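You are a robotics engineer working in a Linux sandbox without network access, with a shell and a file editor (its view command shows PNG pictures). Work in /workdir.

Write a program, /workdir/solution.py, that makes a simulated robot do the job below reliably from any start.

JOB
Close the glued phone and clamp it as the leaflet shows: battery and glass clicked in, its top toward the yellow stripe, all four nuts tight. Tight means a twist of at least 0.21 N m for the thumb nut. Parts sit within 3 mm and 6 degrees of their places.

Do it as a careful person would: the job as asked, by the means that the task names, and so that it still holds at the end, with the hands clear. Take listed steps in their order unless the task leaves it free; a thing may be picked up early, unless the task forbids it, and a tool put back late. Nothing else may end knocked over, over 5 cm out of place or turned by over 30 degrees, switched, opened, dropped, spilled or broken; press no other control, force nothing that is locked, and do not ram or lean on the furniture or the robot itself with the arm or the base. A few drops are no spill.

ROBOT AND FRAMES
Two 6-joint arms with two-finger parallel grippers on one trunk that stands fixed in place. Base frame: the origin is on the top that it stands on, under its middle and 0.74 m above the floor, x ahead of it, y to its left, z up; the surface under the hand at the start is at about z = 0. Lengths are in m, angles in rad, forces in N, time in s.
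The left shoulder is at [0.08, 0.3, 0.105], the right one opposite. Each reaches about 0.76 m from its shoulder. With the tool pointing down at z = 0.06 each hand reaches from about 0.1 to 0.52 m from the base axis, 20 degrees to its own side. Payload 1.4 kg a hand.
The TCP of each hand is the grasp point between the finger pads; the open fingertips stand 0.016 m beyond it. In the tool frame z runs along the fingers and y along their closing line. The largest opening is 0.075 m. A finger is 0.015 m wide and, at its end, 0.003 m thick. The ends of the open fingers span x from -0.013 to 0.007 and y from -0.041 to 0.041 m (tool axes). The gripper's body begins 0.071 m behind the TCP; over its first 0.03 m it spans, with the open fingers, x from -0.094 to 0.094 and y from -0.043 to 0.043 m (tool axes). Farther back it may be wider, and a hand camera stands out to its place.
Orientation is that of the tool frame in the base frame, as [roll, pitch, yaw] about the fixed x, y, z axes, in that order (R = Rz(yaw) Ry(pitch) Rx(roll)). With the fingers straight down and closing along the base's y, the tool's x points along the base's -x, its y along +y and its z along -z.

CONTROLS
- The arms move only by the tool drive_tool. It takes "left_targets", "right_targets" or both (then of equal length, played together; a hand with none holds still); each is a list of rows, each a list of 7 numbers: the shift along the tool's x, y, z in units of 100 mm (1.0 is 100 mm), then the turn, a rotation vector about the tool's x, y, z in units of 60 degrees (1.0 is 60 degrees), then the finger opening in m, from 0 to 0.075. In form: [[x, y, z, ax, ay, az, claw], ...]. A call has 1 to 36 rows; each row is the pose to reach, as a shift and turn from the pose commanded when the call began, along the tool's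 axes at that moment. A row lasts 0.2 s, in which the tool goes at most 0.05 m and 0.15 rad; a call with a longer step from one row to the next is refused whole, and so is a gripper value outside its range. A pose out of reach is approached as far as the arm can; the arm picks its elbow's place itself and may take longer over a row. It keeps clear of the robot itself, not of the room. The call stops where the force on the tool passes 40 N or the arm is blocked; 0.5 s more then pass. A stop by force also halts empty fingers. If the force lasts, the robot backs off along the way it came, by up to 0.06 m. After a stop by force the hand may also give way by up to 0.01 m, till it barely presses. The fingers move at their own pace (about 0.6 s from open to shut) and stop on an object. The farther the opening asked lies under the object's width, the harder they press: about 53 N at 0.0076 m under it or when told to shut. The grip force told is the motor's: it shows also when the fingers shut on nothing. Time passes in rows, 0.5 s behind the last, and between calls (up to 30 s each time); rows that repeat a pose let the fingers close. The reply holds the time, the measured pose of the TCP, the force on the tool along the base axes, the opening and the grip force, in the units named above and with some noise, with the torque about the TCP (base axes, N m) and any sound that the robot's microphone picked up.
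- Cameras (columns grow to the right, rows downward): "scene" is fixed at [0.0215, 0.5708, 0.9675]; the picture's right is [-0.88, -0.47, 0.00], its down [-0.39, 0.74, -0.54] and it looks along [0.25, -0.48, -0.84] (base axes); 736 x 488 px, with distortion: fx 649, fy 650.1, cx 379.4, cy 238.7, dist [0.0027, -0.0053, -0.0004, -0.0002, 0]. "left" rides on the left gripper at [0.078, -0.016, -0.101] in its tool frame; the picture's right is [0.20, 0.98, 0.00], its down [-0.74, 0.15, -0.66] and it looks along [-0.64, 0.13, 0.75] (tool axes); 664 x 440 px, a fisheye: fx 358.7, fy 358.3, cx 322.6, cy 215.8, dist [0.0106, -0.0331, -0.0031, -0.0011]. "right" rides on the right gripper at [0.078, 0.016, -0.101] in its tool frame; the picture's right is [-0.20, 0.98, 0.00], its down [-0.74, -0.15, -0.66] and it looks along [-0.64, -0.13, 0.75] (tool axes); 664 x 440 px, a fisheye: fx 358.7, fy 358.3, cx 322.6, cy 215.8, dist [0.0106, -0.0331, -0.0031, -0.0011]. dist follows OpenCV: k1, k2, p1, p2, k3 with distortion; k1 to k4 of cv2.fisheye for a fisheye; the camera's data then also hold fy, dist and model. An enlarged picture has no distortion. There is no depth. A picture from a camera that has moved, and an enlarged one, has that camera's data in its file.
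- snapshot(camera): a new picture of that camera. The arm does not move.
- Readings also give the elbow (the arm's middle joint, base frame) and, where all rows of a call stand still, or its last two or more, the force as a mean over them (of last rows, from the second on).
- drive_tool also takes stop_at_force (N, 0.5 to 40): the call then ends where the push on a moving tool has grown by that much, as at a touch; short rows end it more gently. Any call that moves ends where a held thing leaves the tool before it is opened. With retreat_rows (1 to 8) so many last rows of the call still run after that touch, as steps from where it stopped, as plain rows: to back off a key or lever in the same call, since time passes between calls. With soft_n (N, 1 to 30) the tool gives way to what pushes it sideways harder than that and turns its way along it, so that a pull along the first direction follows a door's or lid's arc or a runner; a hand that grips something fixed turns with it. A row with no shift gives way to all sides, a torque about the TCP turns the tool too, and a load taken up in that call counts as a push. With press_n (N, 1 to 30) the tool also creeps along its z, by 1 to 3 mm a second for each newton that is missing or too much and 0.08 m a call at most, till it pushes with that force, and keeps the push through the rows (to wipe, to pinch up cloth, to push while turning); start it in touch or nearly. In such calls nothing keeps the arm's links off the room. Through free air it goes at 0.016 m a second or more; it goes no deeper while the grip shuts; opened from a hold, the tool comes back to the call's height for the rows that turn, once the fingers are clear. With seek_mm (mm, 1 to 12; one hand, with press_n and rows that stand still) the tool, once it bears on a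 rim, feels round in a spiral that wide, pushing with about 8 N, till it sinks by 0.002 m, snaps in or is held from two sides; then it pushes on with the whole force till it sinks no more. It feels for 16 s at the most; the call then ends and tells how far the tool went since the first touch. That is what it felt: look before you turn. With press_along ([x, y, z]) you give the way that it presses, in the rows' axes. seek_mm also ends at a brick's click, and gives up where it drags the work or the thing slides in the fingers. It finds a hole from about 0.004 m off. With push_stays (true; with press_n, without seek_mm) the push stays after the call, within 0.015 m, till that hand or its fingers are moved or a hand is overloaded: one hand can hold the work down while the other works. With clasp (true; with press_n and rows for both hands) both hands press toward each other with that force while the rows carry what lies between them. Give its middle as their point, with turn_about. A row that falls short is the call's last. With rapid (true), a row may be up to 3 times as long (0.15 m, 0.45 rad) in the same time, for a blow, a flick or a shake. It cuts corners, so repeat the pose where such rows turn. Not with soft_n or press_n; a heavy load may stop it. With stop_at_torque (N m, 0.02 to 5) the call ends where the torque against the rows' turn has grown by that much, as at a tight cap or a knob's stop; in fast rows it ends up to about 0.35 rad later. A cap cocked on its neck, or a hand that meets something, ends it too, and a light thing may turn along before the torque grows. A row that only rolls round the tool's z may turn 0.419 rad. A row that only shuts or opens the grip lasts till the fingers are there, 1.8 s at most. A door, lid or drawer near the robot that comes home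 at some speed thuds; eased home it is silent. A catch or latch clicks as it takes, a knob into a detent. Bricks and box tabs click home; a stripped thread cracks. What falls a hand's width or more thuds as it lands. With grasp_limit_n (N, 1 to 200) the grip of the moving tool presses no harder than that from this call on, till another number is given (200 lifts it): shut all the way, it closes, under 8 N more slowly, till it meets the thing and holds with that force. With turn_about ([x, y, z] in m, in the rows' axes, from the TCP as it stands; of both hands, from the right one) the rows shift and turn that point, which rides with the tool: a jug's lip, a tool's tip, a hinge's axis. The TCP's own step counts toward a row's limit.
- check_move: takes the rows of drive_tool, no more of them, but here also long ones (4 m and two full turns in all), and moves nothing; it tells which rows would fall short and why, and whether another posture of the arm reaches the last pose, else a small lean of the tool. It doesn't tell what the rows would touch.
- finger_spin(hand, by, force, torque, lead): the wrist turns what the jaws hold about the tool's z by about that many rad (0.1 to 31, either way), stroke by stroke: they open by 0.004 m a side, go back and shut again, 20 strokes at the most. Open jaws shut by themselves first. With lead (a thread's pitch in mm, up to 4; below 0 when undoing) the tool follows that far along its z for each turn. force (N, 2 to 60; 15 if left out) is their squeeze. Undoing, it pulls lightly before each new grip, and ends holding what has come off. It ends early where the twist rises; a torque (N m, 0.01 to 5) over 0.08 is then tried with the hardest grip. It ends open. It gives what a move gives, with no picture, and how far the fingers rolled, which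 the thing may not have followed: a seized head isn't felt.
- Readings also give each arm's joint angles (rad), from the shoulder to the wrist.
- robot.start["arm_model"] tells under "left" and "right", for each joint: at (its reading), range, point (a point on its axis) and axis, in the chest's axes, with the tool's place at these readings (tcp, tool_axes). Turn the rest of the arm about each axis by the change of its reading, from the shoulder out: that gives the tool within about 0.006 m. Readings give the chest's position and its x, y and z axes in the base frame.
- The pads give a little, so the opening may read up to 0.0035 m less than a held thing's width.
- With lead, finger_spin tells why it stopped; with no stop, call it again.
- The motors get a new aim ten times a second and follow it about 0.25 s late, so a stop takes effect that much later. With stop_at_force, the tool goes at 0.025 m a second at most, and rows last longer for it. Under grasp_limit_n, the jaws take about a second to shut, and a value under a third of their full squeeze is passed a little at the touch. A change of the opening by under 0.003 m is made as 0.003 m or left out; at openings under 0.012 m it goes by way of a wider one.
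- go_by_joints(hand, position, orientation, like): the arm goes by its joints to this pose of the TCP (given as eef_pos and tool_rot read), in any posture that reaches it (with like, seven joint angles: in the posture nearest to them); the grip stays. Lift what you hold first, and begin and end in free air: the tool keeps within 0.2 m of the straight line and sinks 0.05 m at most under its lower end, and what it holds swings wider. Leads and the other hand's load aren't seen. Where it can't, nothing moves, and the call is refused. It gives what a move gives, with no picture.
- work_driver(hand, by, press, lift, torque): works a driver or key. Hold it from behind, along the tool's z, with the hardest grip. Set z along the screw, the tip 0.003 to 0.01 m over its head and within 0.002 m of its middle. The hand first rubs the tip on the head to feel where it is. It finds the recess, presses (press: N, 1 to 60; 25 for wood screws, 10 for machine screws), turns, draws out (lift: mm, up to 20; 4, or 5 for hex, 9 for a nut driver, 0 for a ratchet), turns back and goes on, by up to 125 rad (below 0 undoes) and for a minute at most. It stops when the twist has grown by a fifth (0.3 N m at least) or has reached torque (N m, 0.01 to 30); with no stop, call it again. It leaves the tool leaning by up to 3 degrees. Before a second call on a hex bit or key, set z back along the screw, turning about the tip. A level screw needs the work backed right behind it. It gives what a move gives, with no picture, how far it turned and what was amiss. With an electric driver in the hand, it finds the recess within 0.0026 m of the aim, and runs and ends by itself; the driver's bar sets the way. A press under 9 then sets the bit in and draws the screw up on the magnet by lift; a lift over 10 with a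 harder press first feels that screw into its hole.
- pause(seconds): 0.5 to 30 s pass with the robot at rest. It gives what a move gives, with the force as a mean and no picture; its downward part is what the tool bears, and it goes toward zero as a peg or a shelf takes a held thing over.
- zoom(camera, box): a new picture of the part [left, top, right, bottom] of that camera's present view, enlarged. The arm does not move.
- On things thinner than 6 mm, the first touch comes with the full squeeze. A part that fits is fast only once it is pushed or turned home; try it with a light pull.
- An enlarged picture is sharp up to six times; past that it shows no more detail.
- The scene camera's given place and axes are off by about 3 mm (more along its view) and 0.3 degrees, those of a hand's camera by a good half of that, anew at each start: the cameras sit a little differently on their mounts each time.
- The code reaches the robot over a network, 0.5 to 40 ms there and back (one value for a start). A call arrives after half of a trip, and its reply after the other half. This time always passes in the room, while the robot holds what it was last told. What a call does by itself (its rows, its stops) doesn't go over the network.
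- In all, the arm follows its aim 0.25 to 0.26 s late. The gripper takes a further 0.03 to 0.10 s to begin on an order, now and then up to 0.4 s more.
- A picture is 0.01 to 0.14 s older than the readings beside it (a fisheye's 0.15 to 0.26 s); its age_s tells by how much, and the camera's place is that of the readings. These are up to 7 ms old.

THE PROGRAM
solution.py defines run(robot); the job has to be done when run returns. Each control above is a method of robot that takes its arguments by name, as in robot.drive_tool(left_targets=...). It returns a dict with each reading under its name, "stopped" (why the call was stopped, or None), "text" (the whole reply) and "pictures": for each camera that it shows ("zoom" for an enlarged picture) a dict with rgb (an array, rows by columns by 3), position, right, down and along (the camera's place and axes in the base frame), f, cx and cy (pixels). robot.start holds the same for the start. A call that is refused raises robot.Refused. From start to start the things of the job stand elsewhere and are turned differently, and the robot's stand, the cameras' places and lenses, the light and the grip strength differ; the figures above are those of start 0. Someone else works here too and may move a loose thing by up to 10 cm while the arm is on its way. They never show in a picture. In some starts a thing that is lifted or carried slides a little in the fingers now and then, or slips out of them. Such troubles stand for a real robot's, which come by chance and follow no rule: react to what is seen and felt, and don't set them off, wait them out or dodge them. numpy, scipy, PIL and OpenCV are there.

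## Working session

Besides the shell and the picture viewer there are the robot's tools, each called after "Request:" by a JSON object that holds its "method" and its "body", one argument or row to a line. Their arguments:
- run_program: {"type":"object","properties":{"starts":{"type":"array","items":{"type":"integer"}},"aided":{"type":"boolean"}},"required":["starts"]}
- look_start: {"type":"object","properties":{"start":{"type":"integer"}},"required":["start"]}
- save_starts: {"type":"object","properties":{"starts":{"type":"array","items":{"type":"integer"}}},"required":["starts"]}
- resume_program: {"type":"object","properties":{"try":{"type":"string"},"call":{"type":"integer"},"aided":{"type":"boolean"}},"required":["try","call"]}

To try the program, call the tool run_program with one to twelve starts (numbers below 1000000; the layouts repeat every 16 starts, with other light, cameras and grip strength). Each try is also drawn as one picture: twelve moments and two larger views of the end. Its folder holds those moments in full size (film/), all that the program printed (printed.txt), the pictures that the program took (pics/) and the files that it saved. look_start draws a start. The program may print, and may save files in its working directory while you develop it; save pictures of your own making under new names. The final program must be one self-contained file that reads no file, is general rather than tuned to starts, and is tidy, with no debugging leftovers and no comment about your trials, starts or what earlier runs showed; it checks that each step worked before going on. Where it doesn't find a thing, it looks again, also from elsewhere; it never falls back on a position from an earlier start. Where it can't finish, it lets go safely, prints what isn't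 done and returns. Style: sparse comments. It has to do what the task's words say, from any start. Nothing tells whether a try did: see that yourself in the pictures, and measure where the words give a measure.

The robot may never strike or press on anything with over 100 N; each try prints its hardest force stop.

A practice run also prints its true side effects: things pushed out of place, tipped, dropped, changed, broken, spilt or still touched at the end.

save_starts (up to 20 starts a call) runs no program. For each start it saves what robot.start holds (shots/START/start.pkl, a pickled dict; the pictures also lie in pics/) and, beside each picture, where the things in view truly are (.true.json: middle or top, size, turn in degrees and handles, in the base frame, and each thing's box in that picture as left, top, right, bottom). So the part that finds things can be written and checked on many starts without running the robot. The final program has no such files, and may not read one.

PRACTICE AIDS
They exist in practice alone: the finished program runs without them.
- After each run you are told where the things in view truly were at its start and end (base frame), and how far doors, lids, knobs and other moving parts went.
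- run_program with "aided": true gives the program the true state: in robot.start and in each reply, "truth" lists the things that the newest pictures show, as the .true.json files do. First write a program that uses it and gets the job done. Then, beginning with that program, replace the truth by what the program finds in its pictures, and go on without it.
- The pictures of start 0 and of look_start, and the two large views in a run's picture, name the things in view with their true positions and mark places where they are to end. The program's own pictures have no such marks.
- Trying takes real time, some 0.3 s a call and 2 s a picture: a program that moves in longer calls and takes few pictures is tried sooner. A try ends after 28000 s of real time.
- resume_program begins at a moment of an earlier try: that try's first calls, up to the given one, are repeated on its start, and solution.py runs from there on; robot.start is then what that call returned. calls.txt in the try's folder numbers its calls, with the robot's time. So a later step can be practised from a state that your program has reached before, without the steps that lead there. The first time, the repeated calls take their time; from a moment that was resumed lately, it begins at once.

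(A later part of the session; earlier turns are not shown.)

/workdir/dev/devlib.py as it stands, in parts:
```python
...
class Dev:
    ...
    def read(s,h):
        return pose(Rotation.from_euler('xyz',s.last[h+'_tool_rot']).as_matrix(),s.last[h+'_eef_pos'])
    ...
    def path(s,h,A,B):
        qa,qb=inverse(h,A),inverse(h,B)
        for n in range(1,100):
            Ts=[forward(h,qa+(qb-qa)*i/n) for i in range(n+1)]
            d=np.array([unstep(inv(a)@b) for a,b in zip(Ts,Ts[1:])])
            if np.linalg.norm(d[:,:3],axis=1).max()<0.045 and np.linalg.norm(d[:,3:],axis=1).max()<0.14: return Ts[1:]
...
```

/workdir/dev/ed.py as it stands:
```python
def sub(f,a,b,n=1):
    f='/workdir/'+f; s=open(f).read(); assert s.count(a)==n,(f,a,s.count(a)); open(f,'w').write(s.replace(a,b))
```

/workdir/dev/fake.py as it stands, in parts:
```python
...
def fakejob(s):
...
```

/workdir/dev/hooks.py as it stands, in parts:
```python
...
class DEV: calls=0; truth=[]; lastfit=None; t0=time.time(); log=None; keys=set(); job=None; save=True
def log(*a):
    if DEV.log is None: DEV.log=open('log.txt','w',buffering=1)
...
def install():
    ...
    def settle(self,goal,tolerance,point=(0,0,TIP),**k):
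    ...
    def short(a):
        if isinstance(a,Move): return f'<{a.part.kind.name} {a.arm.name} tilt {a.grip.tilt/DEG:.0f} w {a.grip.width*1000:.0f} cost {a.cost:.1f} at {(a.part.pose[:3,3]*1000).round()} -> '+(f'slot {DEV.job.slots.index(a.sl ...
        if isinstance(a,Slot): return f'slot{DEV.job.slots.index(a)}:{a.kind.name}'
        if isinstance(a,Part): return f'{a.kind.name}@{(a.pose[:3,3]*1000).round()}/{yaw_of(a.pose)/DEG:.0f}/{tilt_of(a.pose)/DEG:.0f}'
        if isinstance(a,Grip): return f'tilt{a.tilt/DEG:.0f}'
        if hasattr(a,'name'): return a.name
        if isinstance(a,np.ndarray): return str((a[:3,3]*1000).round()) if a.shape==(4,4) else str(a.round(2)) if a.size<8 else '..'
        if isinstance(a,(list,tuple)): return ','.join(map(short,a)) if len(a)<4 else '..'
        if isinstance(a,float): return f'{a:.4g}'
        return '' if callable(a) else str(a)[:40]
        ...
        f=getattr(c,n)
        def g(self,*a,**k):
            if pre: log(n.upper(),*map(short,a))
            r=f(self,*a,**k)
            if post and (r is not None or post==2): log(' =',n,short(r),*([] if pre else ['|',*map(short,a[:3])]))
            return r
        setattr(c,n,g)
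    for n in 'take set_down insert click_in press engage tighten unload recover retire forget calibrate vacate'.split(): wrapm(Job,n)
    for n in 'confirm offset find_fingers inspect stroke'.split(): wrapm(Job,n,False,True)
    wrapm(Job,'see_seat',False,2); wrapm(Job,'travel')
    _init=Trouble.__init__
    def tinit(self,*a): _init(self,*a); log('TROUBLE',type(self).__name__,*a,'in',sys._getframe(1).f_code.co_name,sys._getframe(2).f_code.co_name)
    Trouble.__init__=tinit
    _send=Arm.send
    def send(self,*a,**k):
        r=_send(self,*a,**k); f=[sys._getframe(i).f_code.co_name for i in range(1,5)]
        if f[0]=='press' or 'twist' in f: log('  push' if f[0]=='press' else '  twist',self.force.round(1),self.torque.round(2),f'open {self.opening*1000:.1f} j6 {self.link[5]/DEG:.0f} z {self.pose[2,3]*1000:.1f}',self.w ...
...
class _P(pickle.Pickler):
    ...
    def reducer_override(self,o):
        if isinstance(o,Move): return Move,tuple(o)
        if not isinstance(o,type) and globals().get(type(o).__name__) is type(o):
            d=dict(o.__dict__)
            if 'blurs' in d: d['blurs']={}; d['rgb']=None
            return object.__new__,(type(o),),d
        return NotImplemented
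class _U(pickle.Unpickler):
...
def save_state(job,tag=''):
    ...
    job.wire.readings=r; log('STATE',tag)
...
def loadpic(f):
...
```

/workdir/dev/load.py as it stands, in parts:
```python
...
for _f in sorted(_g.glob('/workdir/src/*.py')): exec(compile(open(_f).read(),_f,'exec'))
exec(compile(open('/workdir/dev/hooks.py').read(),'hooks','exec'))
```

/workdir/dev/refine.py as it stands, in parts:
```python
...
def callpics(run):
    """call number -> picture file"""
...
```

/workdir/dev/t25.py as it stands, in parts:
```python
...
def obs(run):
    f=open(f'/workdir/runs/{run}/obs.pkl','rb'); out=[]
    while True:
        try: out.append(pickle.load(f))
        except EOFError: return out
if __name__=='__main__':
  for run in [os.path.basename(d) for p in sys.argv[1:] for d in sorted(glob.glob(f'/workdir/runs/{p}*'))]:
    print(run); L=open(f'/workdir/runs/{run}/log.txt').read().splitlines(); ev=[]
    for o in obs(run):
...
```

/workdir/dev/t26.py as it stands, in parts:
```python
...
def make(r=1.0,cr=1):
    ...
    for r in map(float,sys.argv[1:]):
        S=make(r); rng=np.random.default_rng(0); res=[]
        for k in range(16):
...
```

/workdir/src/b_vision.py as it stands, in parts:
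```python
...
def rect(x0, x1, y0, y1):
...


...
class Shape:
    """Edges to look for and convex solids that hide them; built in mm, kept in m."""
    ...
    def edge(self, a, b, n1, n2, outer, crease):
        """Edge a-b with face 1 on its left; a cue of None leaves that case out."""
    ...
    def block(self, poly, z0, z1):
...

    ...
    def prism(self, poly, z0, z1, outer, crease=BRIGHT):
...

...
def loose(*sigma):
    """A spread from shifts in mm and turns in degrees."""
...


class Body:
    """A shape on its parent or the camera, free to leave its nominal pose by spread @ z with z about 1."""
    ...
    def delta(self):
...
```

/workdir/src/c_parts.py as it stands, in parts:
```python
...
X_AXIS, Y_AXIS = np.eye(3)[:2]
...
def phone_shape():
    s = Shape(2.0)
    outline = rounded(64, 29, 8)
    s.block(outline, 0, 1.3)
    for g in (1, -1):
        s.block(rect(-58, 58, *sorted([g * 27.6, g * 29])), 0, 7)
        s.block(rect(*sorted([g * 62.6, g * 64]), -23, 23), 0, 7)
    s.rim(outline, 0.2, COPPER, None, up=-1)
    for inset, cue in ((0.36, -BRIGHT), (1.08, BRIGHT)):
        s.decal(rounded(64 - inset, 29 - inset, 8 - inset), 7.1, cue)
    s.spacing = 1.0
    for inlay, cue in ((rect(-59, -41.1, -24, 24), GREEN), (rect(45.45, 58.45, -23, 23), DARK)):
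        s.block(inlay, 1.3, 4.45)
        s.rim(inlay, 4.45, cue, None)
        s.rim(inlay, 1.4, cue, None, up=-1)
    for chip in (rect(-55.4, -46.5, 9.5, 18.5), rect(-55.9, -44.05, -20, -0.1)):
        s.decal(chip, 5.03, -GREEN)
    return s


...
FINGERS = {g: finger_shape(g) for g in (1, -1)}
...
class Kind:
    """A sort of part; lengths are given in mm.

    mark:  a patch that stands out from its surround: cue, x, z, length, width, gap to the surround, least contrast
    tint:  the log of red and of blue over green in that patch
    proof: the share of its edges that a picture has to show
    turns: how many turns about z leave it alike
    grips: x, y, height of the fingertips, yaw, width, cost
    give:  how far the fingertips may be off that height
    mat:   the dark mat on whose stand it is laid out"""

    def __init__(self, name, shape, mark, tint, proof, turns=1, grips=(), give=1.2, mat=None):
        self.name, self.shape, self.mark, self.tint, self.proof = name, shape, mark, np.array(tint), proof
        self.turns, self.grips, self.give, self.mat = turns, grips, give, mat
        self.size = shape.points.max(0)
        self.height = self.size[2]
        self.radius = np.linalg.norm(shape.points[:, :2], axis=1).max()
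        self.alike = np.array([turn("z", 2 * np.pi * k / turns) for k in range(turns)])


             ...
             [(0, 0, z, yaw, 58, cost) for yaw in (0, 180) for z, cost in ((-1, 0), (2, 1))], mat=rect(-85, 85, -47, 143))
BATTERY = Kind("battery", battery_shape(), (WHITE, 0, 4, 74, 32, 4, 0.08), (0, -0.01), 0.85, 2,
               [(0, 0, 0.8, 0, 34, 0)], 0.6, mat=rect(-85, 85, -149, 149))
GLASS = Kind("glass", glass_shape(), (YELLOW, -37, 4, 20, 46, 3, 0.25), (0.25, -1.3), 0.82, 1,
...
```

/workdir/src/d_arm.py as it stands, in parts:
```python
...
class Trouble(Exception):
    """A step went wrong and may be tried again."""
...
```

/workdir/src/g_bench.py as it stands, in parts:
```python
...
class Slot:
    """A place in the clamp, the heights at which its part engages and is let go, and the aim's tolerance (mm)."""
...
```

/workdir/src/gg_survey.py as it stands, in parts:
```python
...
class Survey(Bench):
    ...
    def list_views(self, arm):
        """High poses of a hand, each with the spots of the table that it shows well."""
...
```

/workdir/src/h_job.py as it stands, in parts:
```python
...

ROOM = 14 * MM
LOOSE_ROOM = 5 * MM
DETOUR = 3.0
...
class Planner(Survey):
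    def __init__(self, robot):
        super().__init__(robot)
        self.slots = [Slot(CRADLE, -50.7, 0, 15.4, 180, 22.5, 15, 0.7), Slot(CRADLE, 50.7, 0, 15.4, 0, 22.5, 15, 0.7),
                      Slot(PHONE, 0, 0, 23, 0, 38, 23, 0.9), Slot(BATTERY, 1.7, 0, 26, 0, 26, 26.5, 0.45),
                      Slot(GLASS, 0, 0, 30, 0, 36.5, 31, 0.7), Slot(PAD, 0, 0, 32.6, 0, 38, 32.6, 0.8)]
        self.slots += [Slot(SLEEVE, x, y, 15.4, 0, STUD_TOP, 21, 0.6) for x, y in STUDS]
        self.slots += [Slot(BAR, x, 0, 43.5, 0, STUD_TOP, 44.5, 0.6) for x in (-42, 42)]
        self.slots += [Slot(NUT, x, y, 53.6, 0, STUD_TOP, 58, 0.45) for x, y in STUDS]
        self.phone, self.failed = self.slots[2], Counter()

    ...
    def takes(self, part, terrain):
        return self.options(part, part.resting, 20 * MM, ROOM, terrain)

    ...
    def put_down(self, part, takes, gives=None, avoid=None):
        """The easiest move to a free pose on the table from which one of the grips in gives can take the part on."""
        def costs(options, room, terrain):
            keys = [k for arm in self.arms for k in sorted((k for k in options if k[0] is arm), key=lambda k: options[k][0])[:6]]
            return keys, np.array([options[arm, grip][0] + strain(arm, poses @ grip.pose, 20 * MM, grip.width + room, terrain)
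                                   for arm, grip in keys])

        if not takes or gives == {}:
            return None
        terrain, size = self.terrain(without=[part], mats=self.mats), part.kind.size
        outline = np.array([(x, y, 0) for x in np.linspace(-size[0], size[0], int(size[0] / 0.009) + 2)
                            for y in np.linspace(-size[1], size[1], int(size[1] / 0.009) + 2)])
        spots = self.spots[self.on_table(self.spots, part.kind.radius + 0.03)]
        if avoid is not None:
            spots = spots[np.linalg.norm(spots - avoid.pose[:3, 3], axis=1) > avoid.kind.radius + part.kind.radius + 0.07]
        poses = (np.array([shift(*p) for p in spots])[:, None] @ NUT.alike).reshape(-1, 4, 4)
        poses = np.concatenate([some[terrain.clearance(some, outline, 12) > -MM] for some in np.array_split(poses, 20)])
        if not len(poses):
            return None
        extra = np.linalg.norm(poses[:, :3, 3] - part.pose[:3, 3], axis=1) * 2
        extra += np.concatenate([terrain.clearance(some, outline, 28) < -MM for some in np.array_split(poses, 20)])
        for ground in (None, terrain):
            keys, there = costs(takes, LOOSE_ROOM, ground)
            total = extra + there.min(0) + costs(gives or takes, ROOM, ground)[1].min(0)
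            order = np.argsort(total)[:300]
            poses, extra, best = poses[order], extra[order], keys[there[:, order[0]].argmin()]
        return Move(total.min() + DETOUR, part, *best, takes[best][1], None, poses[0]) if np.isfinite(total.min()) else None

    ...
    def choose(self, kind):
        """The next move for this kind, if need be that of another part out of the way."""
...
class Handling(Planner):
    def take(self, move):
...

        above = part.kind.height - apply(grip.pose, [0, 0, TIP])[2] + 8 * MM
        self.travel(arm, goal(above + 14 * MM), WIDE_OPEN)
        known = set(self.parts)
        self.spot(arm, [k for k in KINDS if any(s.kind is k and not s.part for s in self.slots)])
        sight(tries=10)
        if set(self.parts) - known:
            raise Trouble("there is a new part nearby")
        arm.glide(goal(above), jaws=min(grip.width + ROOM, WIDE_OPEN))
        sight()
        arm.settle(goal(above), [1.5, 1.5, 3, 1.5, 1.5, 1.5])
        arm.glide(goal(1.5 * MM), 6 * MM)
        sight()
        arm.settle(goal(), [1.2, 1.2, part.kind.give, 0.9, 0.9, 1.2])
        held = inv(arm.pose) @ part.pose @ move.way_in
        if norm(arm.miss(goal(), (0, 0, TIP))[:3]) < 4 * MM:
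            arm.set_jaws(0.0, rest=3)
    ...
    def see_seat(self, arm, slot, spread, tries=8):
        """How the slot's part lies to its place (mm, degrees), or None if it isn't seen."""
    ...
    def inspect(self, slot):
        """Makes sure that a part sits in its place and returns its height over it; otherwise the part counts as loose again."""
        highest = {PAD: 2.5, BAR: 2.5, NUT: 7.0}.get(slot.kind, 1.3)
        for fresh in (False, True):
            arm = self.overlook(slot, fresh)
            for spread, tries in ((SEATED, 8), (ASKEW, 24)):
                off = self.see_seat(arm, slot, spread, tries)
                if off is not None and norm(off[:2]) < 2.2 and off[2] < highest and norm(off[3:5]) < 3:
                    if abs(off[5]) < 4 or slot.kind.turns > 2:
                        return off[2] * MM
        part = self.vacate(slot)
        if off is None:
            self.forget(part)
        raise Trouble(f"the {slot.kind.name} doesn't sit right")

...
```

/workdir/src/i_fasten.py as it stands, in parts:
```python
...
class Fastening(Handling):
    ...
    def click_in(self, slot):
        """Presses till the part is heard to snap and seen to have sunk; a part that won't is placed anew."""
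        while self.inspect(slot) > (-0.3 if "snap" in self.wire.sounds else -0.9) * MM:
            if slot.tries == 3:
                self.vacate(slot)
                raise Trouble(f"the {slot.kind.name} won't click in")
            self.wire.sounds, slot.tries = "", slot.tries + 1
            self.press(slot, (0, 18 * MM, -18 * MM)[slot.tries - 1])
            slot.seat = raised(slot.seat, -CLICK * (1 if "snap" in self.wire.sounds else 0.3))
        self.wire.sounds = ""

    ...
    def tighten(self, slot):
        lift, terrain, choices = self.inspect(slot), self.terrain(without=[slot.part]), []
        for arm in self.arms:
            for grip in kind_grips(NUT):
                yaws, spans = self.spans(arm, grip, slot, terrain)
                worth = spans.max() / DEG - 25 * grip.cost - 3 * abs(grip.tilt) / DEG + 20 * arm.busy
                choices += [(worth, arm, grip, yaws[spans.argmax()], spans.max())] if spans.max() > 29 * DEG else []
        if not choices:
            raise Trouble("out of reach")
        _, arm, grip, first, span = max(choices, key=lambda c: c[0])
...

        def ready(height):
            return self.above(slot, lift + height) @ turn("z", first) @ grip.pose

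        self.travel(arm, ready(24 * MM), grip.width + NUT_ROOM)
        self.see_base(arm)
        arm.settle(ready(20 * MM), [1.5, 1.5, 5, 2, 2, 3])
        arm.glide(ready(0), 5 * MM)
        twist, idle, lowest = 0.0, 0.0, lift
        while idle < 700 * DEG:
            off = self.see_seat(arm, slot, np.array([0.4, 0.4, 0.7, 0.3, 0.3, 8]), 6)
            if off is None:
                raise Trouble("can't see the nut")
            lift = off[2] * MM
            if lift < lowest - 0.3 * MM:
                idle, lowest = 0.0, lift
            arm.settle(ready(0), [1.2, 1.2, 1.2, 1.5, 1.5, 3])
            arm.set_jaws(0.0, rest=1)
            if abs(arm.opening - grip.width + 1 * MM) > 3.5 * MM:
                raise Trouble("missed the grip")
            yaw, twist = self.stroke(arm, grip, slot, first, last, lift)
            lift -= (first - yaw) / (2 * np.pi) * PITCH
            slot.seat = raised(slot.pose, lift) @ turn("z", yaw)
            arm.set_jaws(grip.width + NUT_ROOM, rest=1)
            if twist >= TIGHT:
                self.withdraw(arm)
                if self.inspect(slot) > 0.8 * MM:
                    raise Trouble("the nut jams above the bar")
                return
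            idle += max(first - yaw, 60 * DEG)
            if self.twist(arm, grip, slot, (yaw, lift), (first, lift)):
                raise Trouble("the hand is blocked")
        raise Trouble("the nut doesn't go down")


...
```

```bash
cd /workdir; python3 - <<'EOF'
exec(open('dev/ed.py').read())
sub('src/c_parts.py','''    s = Shape(2.0)
    s.prism(rect(-39, 39, -17, 17), 0, 4, WHITE, None)
    return s
''','''    """A box whose edges are rounded, each in facets of 30 degrees."""
    s, r = Shape(graze=0.0), 0.9
    s.block(rect(-38.7, 38.7, -16.7, 16.7), 0.3, 3.7)
    for out, half, length in [(g * axis, *size) for g in (1, -1) for axis, *size in ((X_AXIS, 39, 16), (Y_AXIS, 17, 38))]:
        along, s.spacing = np.cross(UP, out) * length, length / 16
        for angle in range(15, 180, 30):
            n1, n, n2 = (np.cos(a * DEG) * UP + np.sin(a * DEG) * out for a in (angle - 15, angle, angle + 15))
            at = (half - r) * out + (4 - r if angle < 90 else r) * UP + r * n
            s.edge(at - along, at + along, n1, n2, WHITE if angle < 90 else BLUE, BRIGHT if angle == 45 else None)
    return s
''')
sub('src/c_parts.py','[(0, 0, 0.8, 0, 34, 0)], 0.6,','[(0, 0, 0.8, 0, 34, 0)], 0.6, 8,')
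sub('src/c_parts.py','''    mat:   the dark''','''    room:  how much wider than the part the fingers open to take it
    mat:   the dark''')
sub('src/c_parts.py','give=1.2, mat=None','give=1.2, room=14, mat=None')
sub('src/c_parts.py','self.turns, self.grips, self.give, self.mat = turns, grips, give, mat','self.turns, self.grips, self.give, self.room, self.mat = turns, grips, give, room * MM, mat')
sub('src/h_job.py','ROOM = 14 * MM\n','')
sub('src/h_job.py','20 * MM, ROOM, terrain','20 * MM, part.kind.room, terrain')
sub('src/h_job.py','costs(gives or takes, ROOM,','costs(gives or takes, part.kind.room,')
sub('src/h_job.py','grip.width + ROOM,','grip.width + part.kind.room,')
sub('src/h_job.py','Slot(BATTERY, 1.7, 0, 26, 0, 26, 26.5, 0.45)','Slot(BATTERY, 2, 0, 26.3, 0, 26.3, 27.2, 0.55)')
EOF
grep -n "ROOM" src/*.py | grep -v -E "NUT_ROOM|LOOSE_ROOM"; cat > /tmp/x.py <<'EOF'
__name__='x'
exec(open('/workdir/dev/t25.py').read())
print(BATTERY.size)
for run in ['012_start0','012_start12','012_start6','012_start8','020_start32','020_start35']:
    cp=callpics(run); out=[]
    for o in obs(run):
        if o['kind']=='battery' and o['sup']>.8 and o['part'][2,3]<.018 and o['call'] in cp:
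            B={b[0]:b for b in o['bodies']}; p=loadpic(cp[o['call']])
            b=Body(BATTERY.shape,o['T'],spread=loose(2,2,2,1,1,1)); oth=[Body(FINGERS[g],B[n][1],seen=False,margin=1.2*MM) for g,n in ((1,'finger'),(-1,'thumb')) if n in B]
            fit([p],[b]+oth,(4,2,1.2)); out.append(f"{o['eye'][0]}{'z' if not p.fisheye else ''} {o['sup']:.2f}>{b.support:.2f} {(b.delta[:3]/MM).round(1)}")
    print(run,*out,sep=' | ')
EOF
python3 /tmp/x.py
```

```text
[0.04 0.02 0.  ]
012_start0 | rz 1.00>0.86 [ 1.2 -0.1  1.8] | rz 1.00>0.85 [ 1.5 -0.3  2. ] | rz 1.00>0.72 [ 1.7 -0.4  2.1]
012_start12 | rz 1.00>0.98 [-0.7  0.1  1.3] | rz 0.99>0.97 [-1.8  0.2  2. ] | rz 1.00>0.97 [-0.7  0.1  1.2]
012_start6 | rz 1.00>0.73 [ 2.1 -0.5  2.6] | rz 1.00>0.73 [ 1.8 -0.3  1.8] | rz 1.00>0.74 [ 1.8 -0.3  1.8]
012_start8 | rz 1.00>0.98 [-0.6  0.1  1.5] | rz 1.00>0.98 [-0.6  0.1  1.5] | rz 1.00>0.98 [-1.   0.2  1.6] | rz 1.00>0.85 [-1.1  0.2  1.7]
020_start32 | rz 1.00>0.00 [0. 0. 0.] | r 1.00>0.67 [2.1 1.5 0.8] | r 1.00>0.76 [-0.8  0.8  1.8] | r 1.00>0.84 [-2.1  0.2  2. ] | r 0.84>0.55 [-1.3 -0.1 -1.2] | rz 1.00>0.85 [-1.3  0.1  1.8] | rz 1.00>0.84 [-1.2  0.1  1.5] | rz 1.00>0.85 [-1.2  0.1  1.4]
020_start35 | r 0.97>0.72 [0.8 3.  1.7] | r 1.00>0.71 [-2.2  1.6  2.9] | r 1.00>0.83 [-1.5  0.2  1.7] | rz 1.00>0.85 [-1.5  0.1  1.7] | rz 1.00>0.84 [-1.3  0.1  1.3] | rz 0.99>0.84 [-1.4  0.1  1.1]
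```

```bash
cd /workdir; python3 - <<'EOF'
exec(open('dev/ed.py').read())
sub('src/c_parts.py','''            s.edge(at - along, at + along, n1, n2, WHITE if angle < 90 else BLUE, BRIGHT if angle == 45 else None)
''','''            s.edge(at - along, at + along, n1, n2, WHITE, BRIGHT if angle == 45 else None)
            if angle > 90:
                s.edge(at - along, at + along, n1, n2, BLUE, None)
''')
sub('dev/t26.py','S=make(r)','S=BATTERY.shape')
EOF
python3 /tmp/x.py; python3 dev/t26.py 1 | cut -c1-20,50-
```

```text
[0.04 0.02 0.  ]
012_start0 | rz 1.00>0.88 [ 1.  -0.1  1.6] | rz 1.00>0.86 [ 1.2 -0.3  1.8] | rz 1.00>0.77 [ 1.2 -0.3  1.6]
012_start12 | rz 1.00>0.98 [-0.6  0.1  1.3] | rz 0.99>0.98 [-1.7  0.2  1.9] | rz 1.00>0.98 [-0.7  0.1  1.1]
012_start6 | rz 1.00>0.75 [ 1.3 -0.3  1.8] | rz 1.00>0.75 [ 1.1 -0.2  1.4] | rz 1.00>0.74 [ 1.1 -0.2  1.3]
012_start8 | rz 1.00>0.98 [-0.5  0.1  1.4] | rz 1.00>0.99 [-0.5  0.1  1.4] | rz 1.00>0.91 [-0.8  0.2  1.5] | rz 1.00>0.85 [-0.9  0.2  1.6]
020_start32 | rz 1.00>0.00 [0. 0. 0.] | r 1.00>0.70 [-0.3  0.3 -0.3] | r 1.00>0.81 [-0.3  0.3  0.6] | r 1.00>0.73 [-0.9  0.1  1.5] | r 0.84>0.47 [-0.1  0.   0. ] | rz 1.00>0.88 [-1.   0.1  1.6] | rz 1.00>0.88 [-1.   0.1  1.4] | rz 1.00>0.87 [-0.9  0.1  1.2]
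020_start35 | r 0.97>0.66 [0.5 0.9 0.9] | r 1.00>0.76 [-1.   0.7  1.2] | r 1.00>0.86 [-1.2  0.1  1.5] | rz 1.00>0.85 [-1.1  0.1  1.6] | rz 1.00>0.86 [-1.1  0.1  1.3] | rz 0.99>0.84 [-1.   0.1  1. ]
start0   205 held ol [2.29 0.04 4.31 1.38] 0.97 16
start0   210 free ol [ 3.22 -0.49  4.05  0.14] 0.89 16
start0   230 free ol.55 -0.26  0.95  1.37] 0.92 16
start12  208 held ol [1.5  0.23 4.81 0.15] 0.85 3
start12  213 free ol [ 1.4   0.11  3.27 -0.24] 0.82 15
start12  227 free ol [ 1.94 -0.06  1.4  -0.16] 0.96 15
start6   225 held ol [ 5.19 -1.41  4.57  0.93] 0.96 16
start6   230 free ol [ 4.78 -1.56  3.22  0.99] 0.96 16
start6   250 free ol [ 2.17 -0.16  1.15 -0.45] 0.96 16
start8   203 held ol [ 2.57 -0.39  4.57  0.27] 0.83 16
start8   208 free ol [ 2.84 -0.36  3.95 -0.4 ] 0.93 16
start8   223 free ol.43 -0.12  2.25 -0.1 ] 1.00 16
start32  269 held ol [ 2.45 -0.23  4.19  1.  ] 0.98 16
start32  274 free ol [ 3.4  -0.39  4.45 -0.09] 0.88 16
start32  290 free ol.77 -0.04  1.44  1.16] 0.85 14
start35  296 held ol.63  0.7   4.26 -0.57] 0.97 16
start35  301 free ol [-1.73  0.32  4.56 -0.08] 0.99 16
start35  324 free ol [-2.14 -0.13  2.05  1.37] 0.96 16
```

```bash
cd /workdir; python3 - <<'EOF'
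exec(open('dev/ed.py').read())
sub('src/c_parts.py','''            s.edge(at - along, at + along, n1, n2, WHITE, BRIGHT if angle == 45 else None)
            if angle > 90:
                s.edge(at - along, at + along, n1, n2, BLUE, None)
''','''            s.edge(at - along, at + along, n1, n2, WHITE if angle < 90 else BLUE, BRIGHT if angle == 45 else None)
''')
sub('src/c_parts.py','(0, -0.01), 0.85, 2','(0, -0.01), 0.64, 2')
EOF
grep -E " obs .* (FAIL|sup 0\.[67])" runs/020_start32/log.txt | grep -v attempt | cut -c1-130 | head -30; grep -c attempt runs/020_start32/log.txt; grep -E "confirm" runs/020_start32/log.txt | cut -c1-100; grep -E "stroke [-0-9.]*,0\.[0-9]|inspect.*nut" runs/020_start32/log.txt | cut -c1-80;  awk '{print $NF}' runs/020_start32/calls.txt | sort | uniq -c
```

```text
[37]  obs review right base OK sup 0.78 sh 0.29 n 92 z 1.0 [-3.   0.7  2.8  0.2  0.2  0.1] fits 4 0.1s
[56]  obs review left phone OK sup 0.60 sh 1.00 n 420 z 1.8 [ 0.1 -0.3 -0.4 -0.   0.5  0.3] fits 4 0.1s
[75]  obs review left phone OK sup 0.71 sh 0.84 n 421 z 1.4 [ 1.5 -0.9 -0.4  0.1 -0.1 -0.2] fits 4 0.1s
[81]  obs review left phone OK sup 0.67 sh 0.69 n 304 z 1.1 [-0.8 -0.9 -0.8 -0.1 -0.1  0.2] fits 4 0.1s
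[90]  obs review right phone OK sup 0.64 sh 0.63 n 246 z 1.7 [-2.5 -2.6  1.3 -0.   0.3  0.3] fits 4 0.1s
[173]  obs review left phone OK sup 0.68 sh 0.92 n 418 z 1.8 [-0.4 -1.1 -1.8 -0.4  0.1  0.1] fits 4 0.1s
[466]  obs look right base OK sup 0.79 sh 0.28 n 119 z 1.6 [-0.   2.3 -0.   0.2  0.1 -0.2] held 0.82 [-0.1  0.2 -1.2  0.   0.   0.
[476]  obs look right base OK sup 0.79 sh 0.25 n 108 z 2.3 [ 0.7 -0.8  0.8 -0.1 -0.1  0.1] held 0.84 [ 0. -0. -0.  0. -0.  0.] fit
[480]  obs look right base OK sup 0.77 sh 0.25 n 107 z 2.9 [-0.2  0.7 -0.4  0.  -0.1 -0.2] held 0.87 [ 0.   0.  -0.   0.   0.1  0.
[490]  obs look right base OK sup 0.78 sh 0.24 n 103 z 4.1 [-0.1  0.2  3.8  0.1  0.2 -0.2] held 0.87 [-0. -0.  0.  0.  0.  0.] fit
[510]  obs look right base OK sup 0.79 sh 0.25 n 109 z 4.0 [-0.7  0.9 -0.4  0.   0.1 -0.1] held 0.87 [-0.  -0.   0.   0.  -0.1  0.
[1353]  obs look right base OK sup 0.74 sh 0.14 n 43 z 2.2 [-0.2  1.3 -1.1  0.   0.  -0.2] fits 4 0.5s
[1358]  obs look right base OK sup 0.78 sh 0.13 n 49 z 1.2 [-0.8  0.6  1.3  0.2  0.2  0. ] x 0.95 fits 6 1.0s
[1387]  obs look right base OK sup 0.74 sh 0.13 n 57 z 0.9 [ 0.   0.8  0.1  0.1 -0.  -0. ] x 0.77 fits 8 1.6s
445
[9]  = confirm base@[384.  29.  -0.]/-90/0 | scene <<run_path>.Picture object at 0x7fdf486d base
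[38]  = confirm pad@[ 518. -331.    3.]/1/1 | right <<run_path>.Picture object at 0x7fdf4867 pad
[39]  = confirm battery@[ 404. -200.   12.]/87/0 | right <<run_path>.Picture object at 0x7fdf4867 ba
[40]  = confirm nut@[ 261. -106.    0.]/15/0 | right <<run_path>.Picture object at 0x7fdf4867 nut
[41]  = confirm nut@[154.  -9.   0.]/5/0 | right <<run_path>.Picture object at 0x7fdf4867 nut
[42]  = confirm nut@[206. 299.  -0.]/8/0 | right <<run_path>.Picture object at 0x7fdf4867 nut
[43]  = confirm sleeve@[ 256. -182.    0.]/-0/0 | right <<run_path>.Picture object at 0x7fdf4867 sle
[48]  = confirm phone@[413. 253.  12.]/-89/0 | left <<run_path>.Picture object at 0x7fdf489f phone
[49]  = confirm glass@[510. 255.  12.]/-89/0 | left <<run_path>.Picture object at 0x7fdf489f glass
[50]  = confirm cradle@[500.  75.  -0.]/12/0 | left <<run_path>.Picture object at 0x7fdf489f cradle
[52]  = confirm sleeve@[368. 375.   0.]/0/0 | left <<run_path>.Picture object at 0x7fdf489f sleeve
[58]  = confirm bar@[611. 391.   0.]/112/0 | left <<run_path>.Picture object at 0x7fdf489f bar
[59]  = confirm sleeve@[482. 456.  -0.]/0/0 | left <<run_path>.Picture object at 0x7fdf489f sleeve
[64]  = confirm bar@[ 362. -442.    0.]/110/0 | right <<run_path>.Picture object at 0x7fdf489f bar
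[71]  = confirm sleeve@[ 177. -181.    0.]/-0/0 | right <<run_path>.Picture object at 0x7fdf489f sle
[82]  = confirm cradle@[227.  91.   0.]/-106/0 | left <<run_path>.Picture object at 0x7fdf489f cradl
[87]  = confirm nut@[486. -77.   0.]/7/0 | right <<run_path>.Picture object at 0x7fdf489f nut
[706]  = inspect 0.005379 | slot12:nut
[780]  = stroke -0.423,0.465 | left tilt0 slot12:nut
[785]  = inspect -0.0002667 | slot12:nut
[829]  = inspect 0.00543 | slot14:nut
[908]  = stroke 1,0.43 | right tilt0 slot14:nut
[913]  = inspect -0.0005175 | slot14:nut
[973]  = inspect 0.005416 | slot15:nut
[1075]  = stroke -0.3476,0.03 | left tilt10 slot15:nut
[1089]  = stroke -0.3476,0.3 | left tilt10 slot15:nut
[1098]  = stroke 1.845,0.46 | left tilt10 slot15:nut
[1103]  = inspect -0.0002001 | slot15:nut
[1149]  = inspect 0.005457 | slot13:nut
[1320]  = stroke 2.742,0.44 | right tilt10 slot13:nut
[1325]  = inspect 5.292e-06 | slot13:nut
[1330]  = inspect -0.0003359 | slot12:nut
[1340]  = stroke 2.378,0.45 | left tilt0 slot12:nut
[1345]  = inspect -0.0002358 | slot12:nut
[1350]  = inspect -5.488e-06 | slot13:nut
[1364]  = stroke 2.548,0.62 | right tilt10 slot13:nut
[1369]  = inspect -2.048e-05 | slot13:nut
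[1373]  = inspect -0.0004322 | slot14:nut
[1382]  = stroke 3.77,0.41 | right tilt0 slot14:nut
[1387]  = inspect -0.0002389 | slot14:nut
[1392]  = inspect -0.0002342 | slot15:nut
[1403]  = stroke 1.64,0.54 | left tilt10 slot15:nut
[1408]  = inspect -0.0003636 | slot15:nut
    846 drive_tool
     69 pause
    237 snapshot
    259 zoom
```

```bash
cd /workdir; awk -F'[][]' '($2>=449 && $2<=531)' runs/020_start32/log.txt | grep -v attempt | cut -c1-150 | head -50; grep -E "^\[(70[0-9]|71[0-9]|78[0-9])\]" runs/020_start32/log.txt | grep -v " obs" | cut -c1-140
```

```text
[449]  obs look left base OK sup 0.95 sh 0.38 n 205 z 2.3 [ 1.5 -0.6  0.8 -0.  -0.2 -0.1] x 0.90 fits 8 0.8s
[449]  = see_seat [ 0.03  0.29 -0.02  0.01 -0.05  0.  ] | left slot6:sleeve [1.  1.  0.3 0.2 0.2 1. ]
[449]  = inspect -2.475e-05 | slot6:sleeve
[449] STATE sleeve
[449] TAKE <sleeve right tilt -5 w 20 cost 0.2 at [ 176. -181.   -0.] -> slot 7>
[449] TRAVEL right [ 177. -181.   66.] 0.075
[453]  obs review right base OK sup 0.82 sh 0.36 n 79 z 1.6 [-1.7 -1.7 -0.2 -0.1  0.   0.3] fits 4 0.3s
[453]  obs review right nut OK sup 0.98 sh 0.87 n 116 z 1.5 [-0.8 -0.2  0.1  0.   0.   0.3] fits 1 0.0s
[453]  obs review right sleeve OK sup 0.87 sh 1.00 n 76 z 0.6 [-0.   0.3  0.2 -0.   0.   0. ] fits 4 0.0s
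[456]  obs look right sleeve OK sup 1.00 sh 1.00 n 88 z 1.9 [ 0.1  0.3  0.6 -0.   0.1 -0. ] fits 1 0.0s
[458]  obs look right sleeve OK sup 0.98 sh 1.00 n 88 z 1.7 [-0.9  0.3  0.1 -0.   0.1  0. ] fits 1 0.0s
[458]  settle 0 [-0.2 -0.   0.6  0.2 -0.1  0.2] -> [-0.2 -0.   0.6  0.2 -0.1  0.2]
[460]  obs look right sleeve OK sup 0.96 sh 1.00 n 87 z 1.3 [-1.1 -0.7 -0.1 -0.1  0.2 -0. ] fits 1 0.0s
[460]  settle 0 [-0.1 -0.7 -0.8  0.2 -0.1 -0.2] -> [-0.1 -0.7 -0.8  0.2 -0.1 -0.2]
[462] INSERT right slot7:sleeve [0. 0. 0.]
[462] TRAVEL right [433. -19. 106.]
[466]  obs look right base OK sup 0.79 sh 0.28 n 119 z 1.6 [-0.   2.3 -0.   0.2  0.1 -0.2] held 0.82 [-0.1  0.2 -1.2  0.   0.   0. ] fits 8 1.0s
[469]  obs look right base OK sup 0.80 sh 0.25 n 108 z 1.5 [-0.8 -0.   1.1  0.   0.1 -0. ] held 0.87 [ 0. -0.  0. -0. -0. -0.] fits 3 0.3s
[474]  settle 5 [-1.9  0.   3.6  0.3 -0.1  0. ] -> [-0.3 -0.2  0.3 -0.2  0.2 -0.5]
[476]  obs look right base OK sup 0.79 sh 0.25 n 108 z 2.3 [ 0.7 -0.8  0.8 -0.1 -0.1  0.1] held 0.84 [ 0. -0. -0.  0. -0.  0.] fits 3 0.3s
[478]  settle 2 [-0.9 -0.8  0.9 -0.2  0.2 -0.5] -> [ 0.1 -0.2  1.2 -0.2  0.4 -2.1]
[480]  obs look right base OK sup 0.77 sh 0.25 n 107 z 2.9 [-0.2  0.7 -0.4  0.  -0.1 -0.2] held 0.87 [ 0.   0.  -0.   0.   0.1  0. ] fits 3 0.2s
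[480]  settle 0 [ 0.5 -0.3  0.9 -0.4  0.4 -2.3] -> [ 0.5 -0.3  0.9 -0.4  0.4 -2.3]
[484]  obs look right base OK sup 0.80 sh 0.24 n 103 z 4.8 [-0.8 -0.1 -4.5 -0.2 -0.2  0.1] held 0.86 [-0.  -0.  -0.   0.1 -0.1  0. ] fits 3 0.3s
[487]  obs look right base OK sup 0.82 sh 0.24 n 105 z 3.0 [-0.5 -0.1 -4.6 -0.1 -0.2  0.1] held 0.86 [-0.  -0.  -0.   0.1 -0.1  0. ] fits 12 1.9s
[487]  = offset [-0.48  2.09 44.08  2.8   1.09 -0.23] | right slot7:sleeve [0. 0. 0.]
[490]  obs look right base OK sup 0.78 sh 0.24 n 103 z 4.1 [-0.1  0.2  3.8  0.1  0.2 -0.2] held 0.87 [-0. -0.  0.  0.  0.  0.] fits 3 0.3s
[495]  settle 5 [ 0.  -0.1  5.5  0.5 -0.4 -0.2] -> [ 0.1 -0.   2.5  0.5 -0.1 -0.5]
[497]  obs look right base OK sup 0.80 sh 0.24 n 107 z 2.5 [ 0.6 -0.1  0.9 -0.   0.   0.1] held 0.87 [-0.  0.  0.  0. -0.  0.] fits 3 0.3s
[501]  settle 4 [ 0.1 -0.5  3.5  0.6 -0.2 -0.5] -> [-0.   0.2  1.6  0.8  0.   0.2]
[503]  obs look right base OK sup 0.82 sh 0.25 n 114 z 2.5 [ 0.1 -0.9  0.6 -0.1  0.   0. ] held 0.88 [ 0.  -0.   0.   0.   0.1  0. ] fits 3 0.3s
[505]  settle 2 [-0.7  0.1  1.9  0.8  0.1  0.2] -> [-0.   0.1  1.8  0.8  0.3 -0.9]
[507]  obs look right base OK sup 0.81 sh 0.25 n 111 z 1.6 [ 0.2 -0.2  0.3 -0.1 -0.  -0. ] held 0.86 [0.  0.  0.  0.  0.1 0. ] fits 3 0.2s
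[508]  settle 1 [-0.1 -0.1  2.   0.7  0.3 -0.9] -> [ 0.4  0.1  1.4  0.7  0.3 -1.3]
[510]  obs look right base OK sup 0.79 sh 0.25 n 109 z 4.0 [-0.7  0.9 -0.4  0.   0.1 -0.1] held 0.87 [-0.  -0.   0.   0.  -0.1  0. ] fits 3 0.2s
[511]  settle 1 [ 1.   0.5  1.2  0.8  0.3 -1.5] -> [ 0.   0.3  1.   0.8  0.2 -0.2]
[515]  obs look right base OK sup 0.80 sh 0.26 n 116 z 1.1 [ 0.7  0.1 -0.2  0.  -0.1  0.1] held 0.85 [-0.  0.  0.  0. -0.  0.] fits 3 0.3s
[516]  settle 1 [ 0.3 -0.4 -2.5 -0.1 -0.1  0.1] -> [-0.6  0.5  1.   0.4 -0.3  0.6]
[518]  obs look right base OK sup 0.82 sh 0.26 n 117 z 2.7 [-0.6 -0.8  0.3 -0.1  0.1  0. ] held 0.88 [ 0.  -0.  -0.   0.   0.1  0. ] fits 3 0.2s
[520]  settle 2 [-1.2  1.   1.1  0.4 -0.2  0.7] -> [-0.2 -0.2  0.4  0.  -0.7  0.8]
[522]  obs look right base OK sup 0.81 sh 0.25 n 112 z 0.6 [ 0.1  0.2  0.1  0.1 -0.   0. ] held 0.86 [-0.   0.  -0.  -0.  -0.1 -0. ] fits 3 0.2s
[522]  settle 0 [-0.1 -0.2  0.6  0.1 -0.8  0.9] -> [-0.1 -0.2  0.6  0.1 -0.8  0.9]
[526]  obs look right base OK sup 0.81 sh 0.26 n 128 z 1.2 [-0.   0.2  0.7  0.1  0.  -0.1] held 0.92 [ 0.1 -0.  -0.1 -0.  -0.1 -0. ] fits 3 0.3s
[526]  = offset [-0.23 -0.4   3.69 -0.25 -0.31  0.22] | right slot7:sleeve [0. 0. 0.]
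[529] STATE sleeve
[531]  obs look right base OK sup 0.82 sh 0.29 n 153 z 1.1 [ 0.1  0.4 -0.5 -0.1  0.  -0.1] x 0.96 fits 8 0.8s
[531]  = see_seat [-0.4  -0.2  -0.02 -0.01 -0.03  0.  ] | right slot7:sleeve [1.  1.  0.3 0.2 0.2 1. ]
[531]  = inspect -2.276e-05 | slot7:sleeve
[531] STATE sleeve
[531] TAKE <sleeve left tilt 10 w 20 cost 0.3 at [478. 458.  -0.] -> slot 9>
[700]  = offset [-0.08  0.17  5.66  0.19 -0.19  0.72] | left slot12:nut [0. 0. 0.]
[700] ENGAGE <nut left tilt 0 w 27 cost 0.0 at [ 259. -108.   -0.] -> slot 12>
[701]   twist [ 0.7 -1.7  2.2] [-0.14  0.06  0.01] open 25.2 j6 114 z 78.7 
[704] STATE nut
[704] TIGHTEN slot12:nut
[706]  = see_seat [ 0.16  0.06  5.38 -0.02  0.02 -9.16] | left slot12:nut [1.  1.  0.3 0.2 0.2 1. ]
[706]  = inspect 0.005379 | slot12:nut
[706] TRAVEL left [323.  68. 103.] 0.0383
[710]  settle 1 [-0.4 -1.6 -0.9 -0.3 -0.   0. ] -> [-0.3 -0.7 -0.9  0.1 -0.4 -0.6]
[713]  = see_seat [ 0.2  -0.15  5.69  0.05 -0.02 -2.73] | left slot12:nut [0.4 0.4 0.7 0.3 0.3 8. ]
[713]  settle 0 [ 0.5 -0.6  1.1 -0.1  0.2  0.3] -> [ 0.5 -0.6  1.1 -0.1  0.2  0.3]
[715]   twist [ 1.2 -2.4  1.3] [0.33 0.15 0.05] open 26.3 j6 113 z 77.2 
[715]  = stroke -1.207,0 | left tilt0 slot12:nut
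[717]   twist [ 1.2 -0.7  0.4] [ 0.02 -0.02  0.02] open 38.5 j6 -114 z 77.5 
[719]  = see_seat [ 0.23 -0.24  4.99  0.08 -0.01 -0.57] | left slot12:nut [0.4 0.4 0.7 0.3 0.3 8. ]
[780]   twist [ 1.4 -1.5  1.5] [-0.04 -0.02  0.5 ] open 25.2 j6 66 z 73.5 
[780]  = stroke -0.423,0.465 | left tilt0 slot12:nut
[785]  = see_seat [ 0.18 -0.15 -0.27 -0.01  0.01  6.04] | left slot12:nut [1.  1.  0.3 0.2 0.2 1. ]
[785]  = inspect -0.0002667 | slot12:nut
[785] STATE nut
[785] TAKE <nut right tilt 0 w 27 cost 0.0 at [152. -11.   0.] -> slot 14>
[785] TRAVEL right [152. -11.  53.] 0.075
```

```bash
cd /workdir; python3 - <<'EOF'
exec(open('dev/ed.py').read())
sub('src/h_job.py','''and returns its height over it; otherwise the part counts as loose again."""
        highest = {PAD: 2.5, BAR: 2.5, NUT: 7.0}.get(slot.kind, 1.3)''','''and returns how; otherwise the part counts as loose again."""
        highest = {BATTERY: 2.0, PAD: 2.5, BAR: 2.5, NUT: 7.0}.get(slot.kind, 1.3)''')
sub('src/h_job.py','return off[2] * MM','return off')
sub('src/i_fasten.py','''        while self.inspect(slot) > (-0.3 if "snap" in self.wire.sounds else -0.9) * MM:
            if slot.tries == 3:
''','''        while True:
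            off = self.inspect(slot)
            if off[2] < (-0.3 if "snap" in self.wire.sounds else -1.1):
                break
            if slot.tries == 3 or slot.kind is BATTERY and np.abs(off[:2]).max() > 1.3:
''')
sub('src/i_fasten.py','lift, terrain, choices = self.inspect(slot), self','lift, terrain, choices = self.inspect(slot)[2] * MM, self')
sub('src/i_fasten.py','if self.inspect(slot) > 0.8 * MM:','if self.inspect(slot)[2] > 0.8:')
sub('src/i_fasten.py','''        twist, idle, lowest = 0.0, 0.0, lift
        while idle < 700 * DEG:
            off = self.see_seat(arm, slot, np.array([0.4, 0.4, 0.7, 0.3, 0.3, 8]), 6)
            if off is None:
                raise Trouble("can't see the nut")
            lift = off[2] * MM
            if lift < lowest - 0.3 * MM:
                idle, lowest = 0.0, lift
            arm.settle(ready(0), [1.2, 1.2, 1.2, 1.5, 1.5, 3])
''','''        idle, lowest, seen = 0.0, lift, np.inf
        while idle < 800 * DEG:
            if lift < max(seen - 0.9 * MM, 1.2 * MM) or idle > 400 * DEG:
                off = self.see_seat(arm, slot, np.array([0.4, 0.4, 0.7, 0.3, 0.3, 8]), 6)
                if off is None:
                    raise Trouble("can't see the nut")
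                lift = seen = off[2] * MM
                if lift < lowest - 0.3 * MM:
                    idle, lowest = 0.0, lift
            arm.settle(ready(0.8 * MM), [1.4, 1.4, 2.4, 1.5, 1.5, 3], tries=4)
''')
sub('dev/hooks.py',"        if hasattr(a,'name'): return a.name\n","        if hasattr(a,'name'): return a.name\n        if isinstance(a,Picture): return ''\n")
sub('dev/hooks.py',"if isinstance(o,Move): return Move,tuple(o)\n","if isinstance(o,Move): return Move,tuple(o)\n        if isinstance(o,Counter): return Counter,(),None,None,iter(o.items())\n")
sub('dev/hooks.py',"for n in 'confirm offset find_fingers inspect stroke'","for n in 'confirm offset find_fingers stroke'")
EOF
cat > /tmp/x.py <<'EOF'
exec(open('/workdir/dev/fake.py').read())
os.chdir('/tmp'); job=fakejob(3); job.list_views(job.arms[0]); job.move=job.choose(CRADLE); job.failed[job.slots[0],job.move.arm,job.move.grip]+=1
del job.wire.picture; save_state(job); j=_U(open('state_0.pkl','rb')).load(); print(j.move.grip is job.move.grip,len(j.failed),os.path.getsize('state_0.pkl'))
EOF
python3 /tmp/x.py
cat > dev/rep.sh <<'EOF'
for d in /workdir/runs/$1_*; do echo "== $(basename $d) $(grep END $d/log.txt | tail -1)"; grep -E "TROUBLE|STOP|CRASH|FORGET|The phone|Stopped|Error|heard: [^s]" $d/log.txt | sed 's/TROUBLE Trouble/T/; s/; the commanded pose is now the measured one//; s/STOP stopped in row/STOP/' | awk '{k=$0; sub(/^\[[0-9]*\]/,"",k); if (c[k]++<2) print}' | cut -c1-${3:-130} | head -${2:-10}; done
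EOF
```

```text
True 1 718441
```

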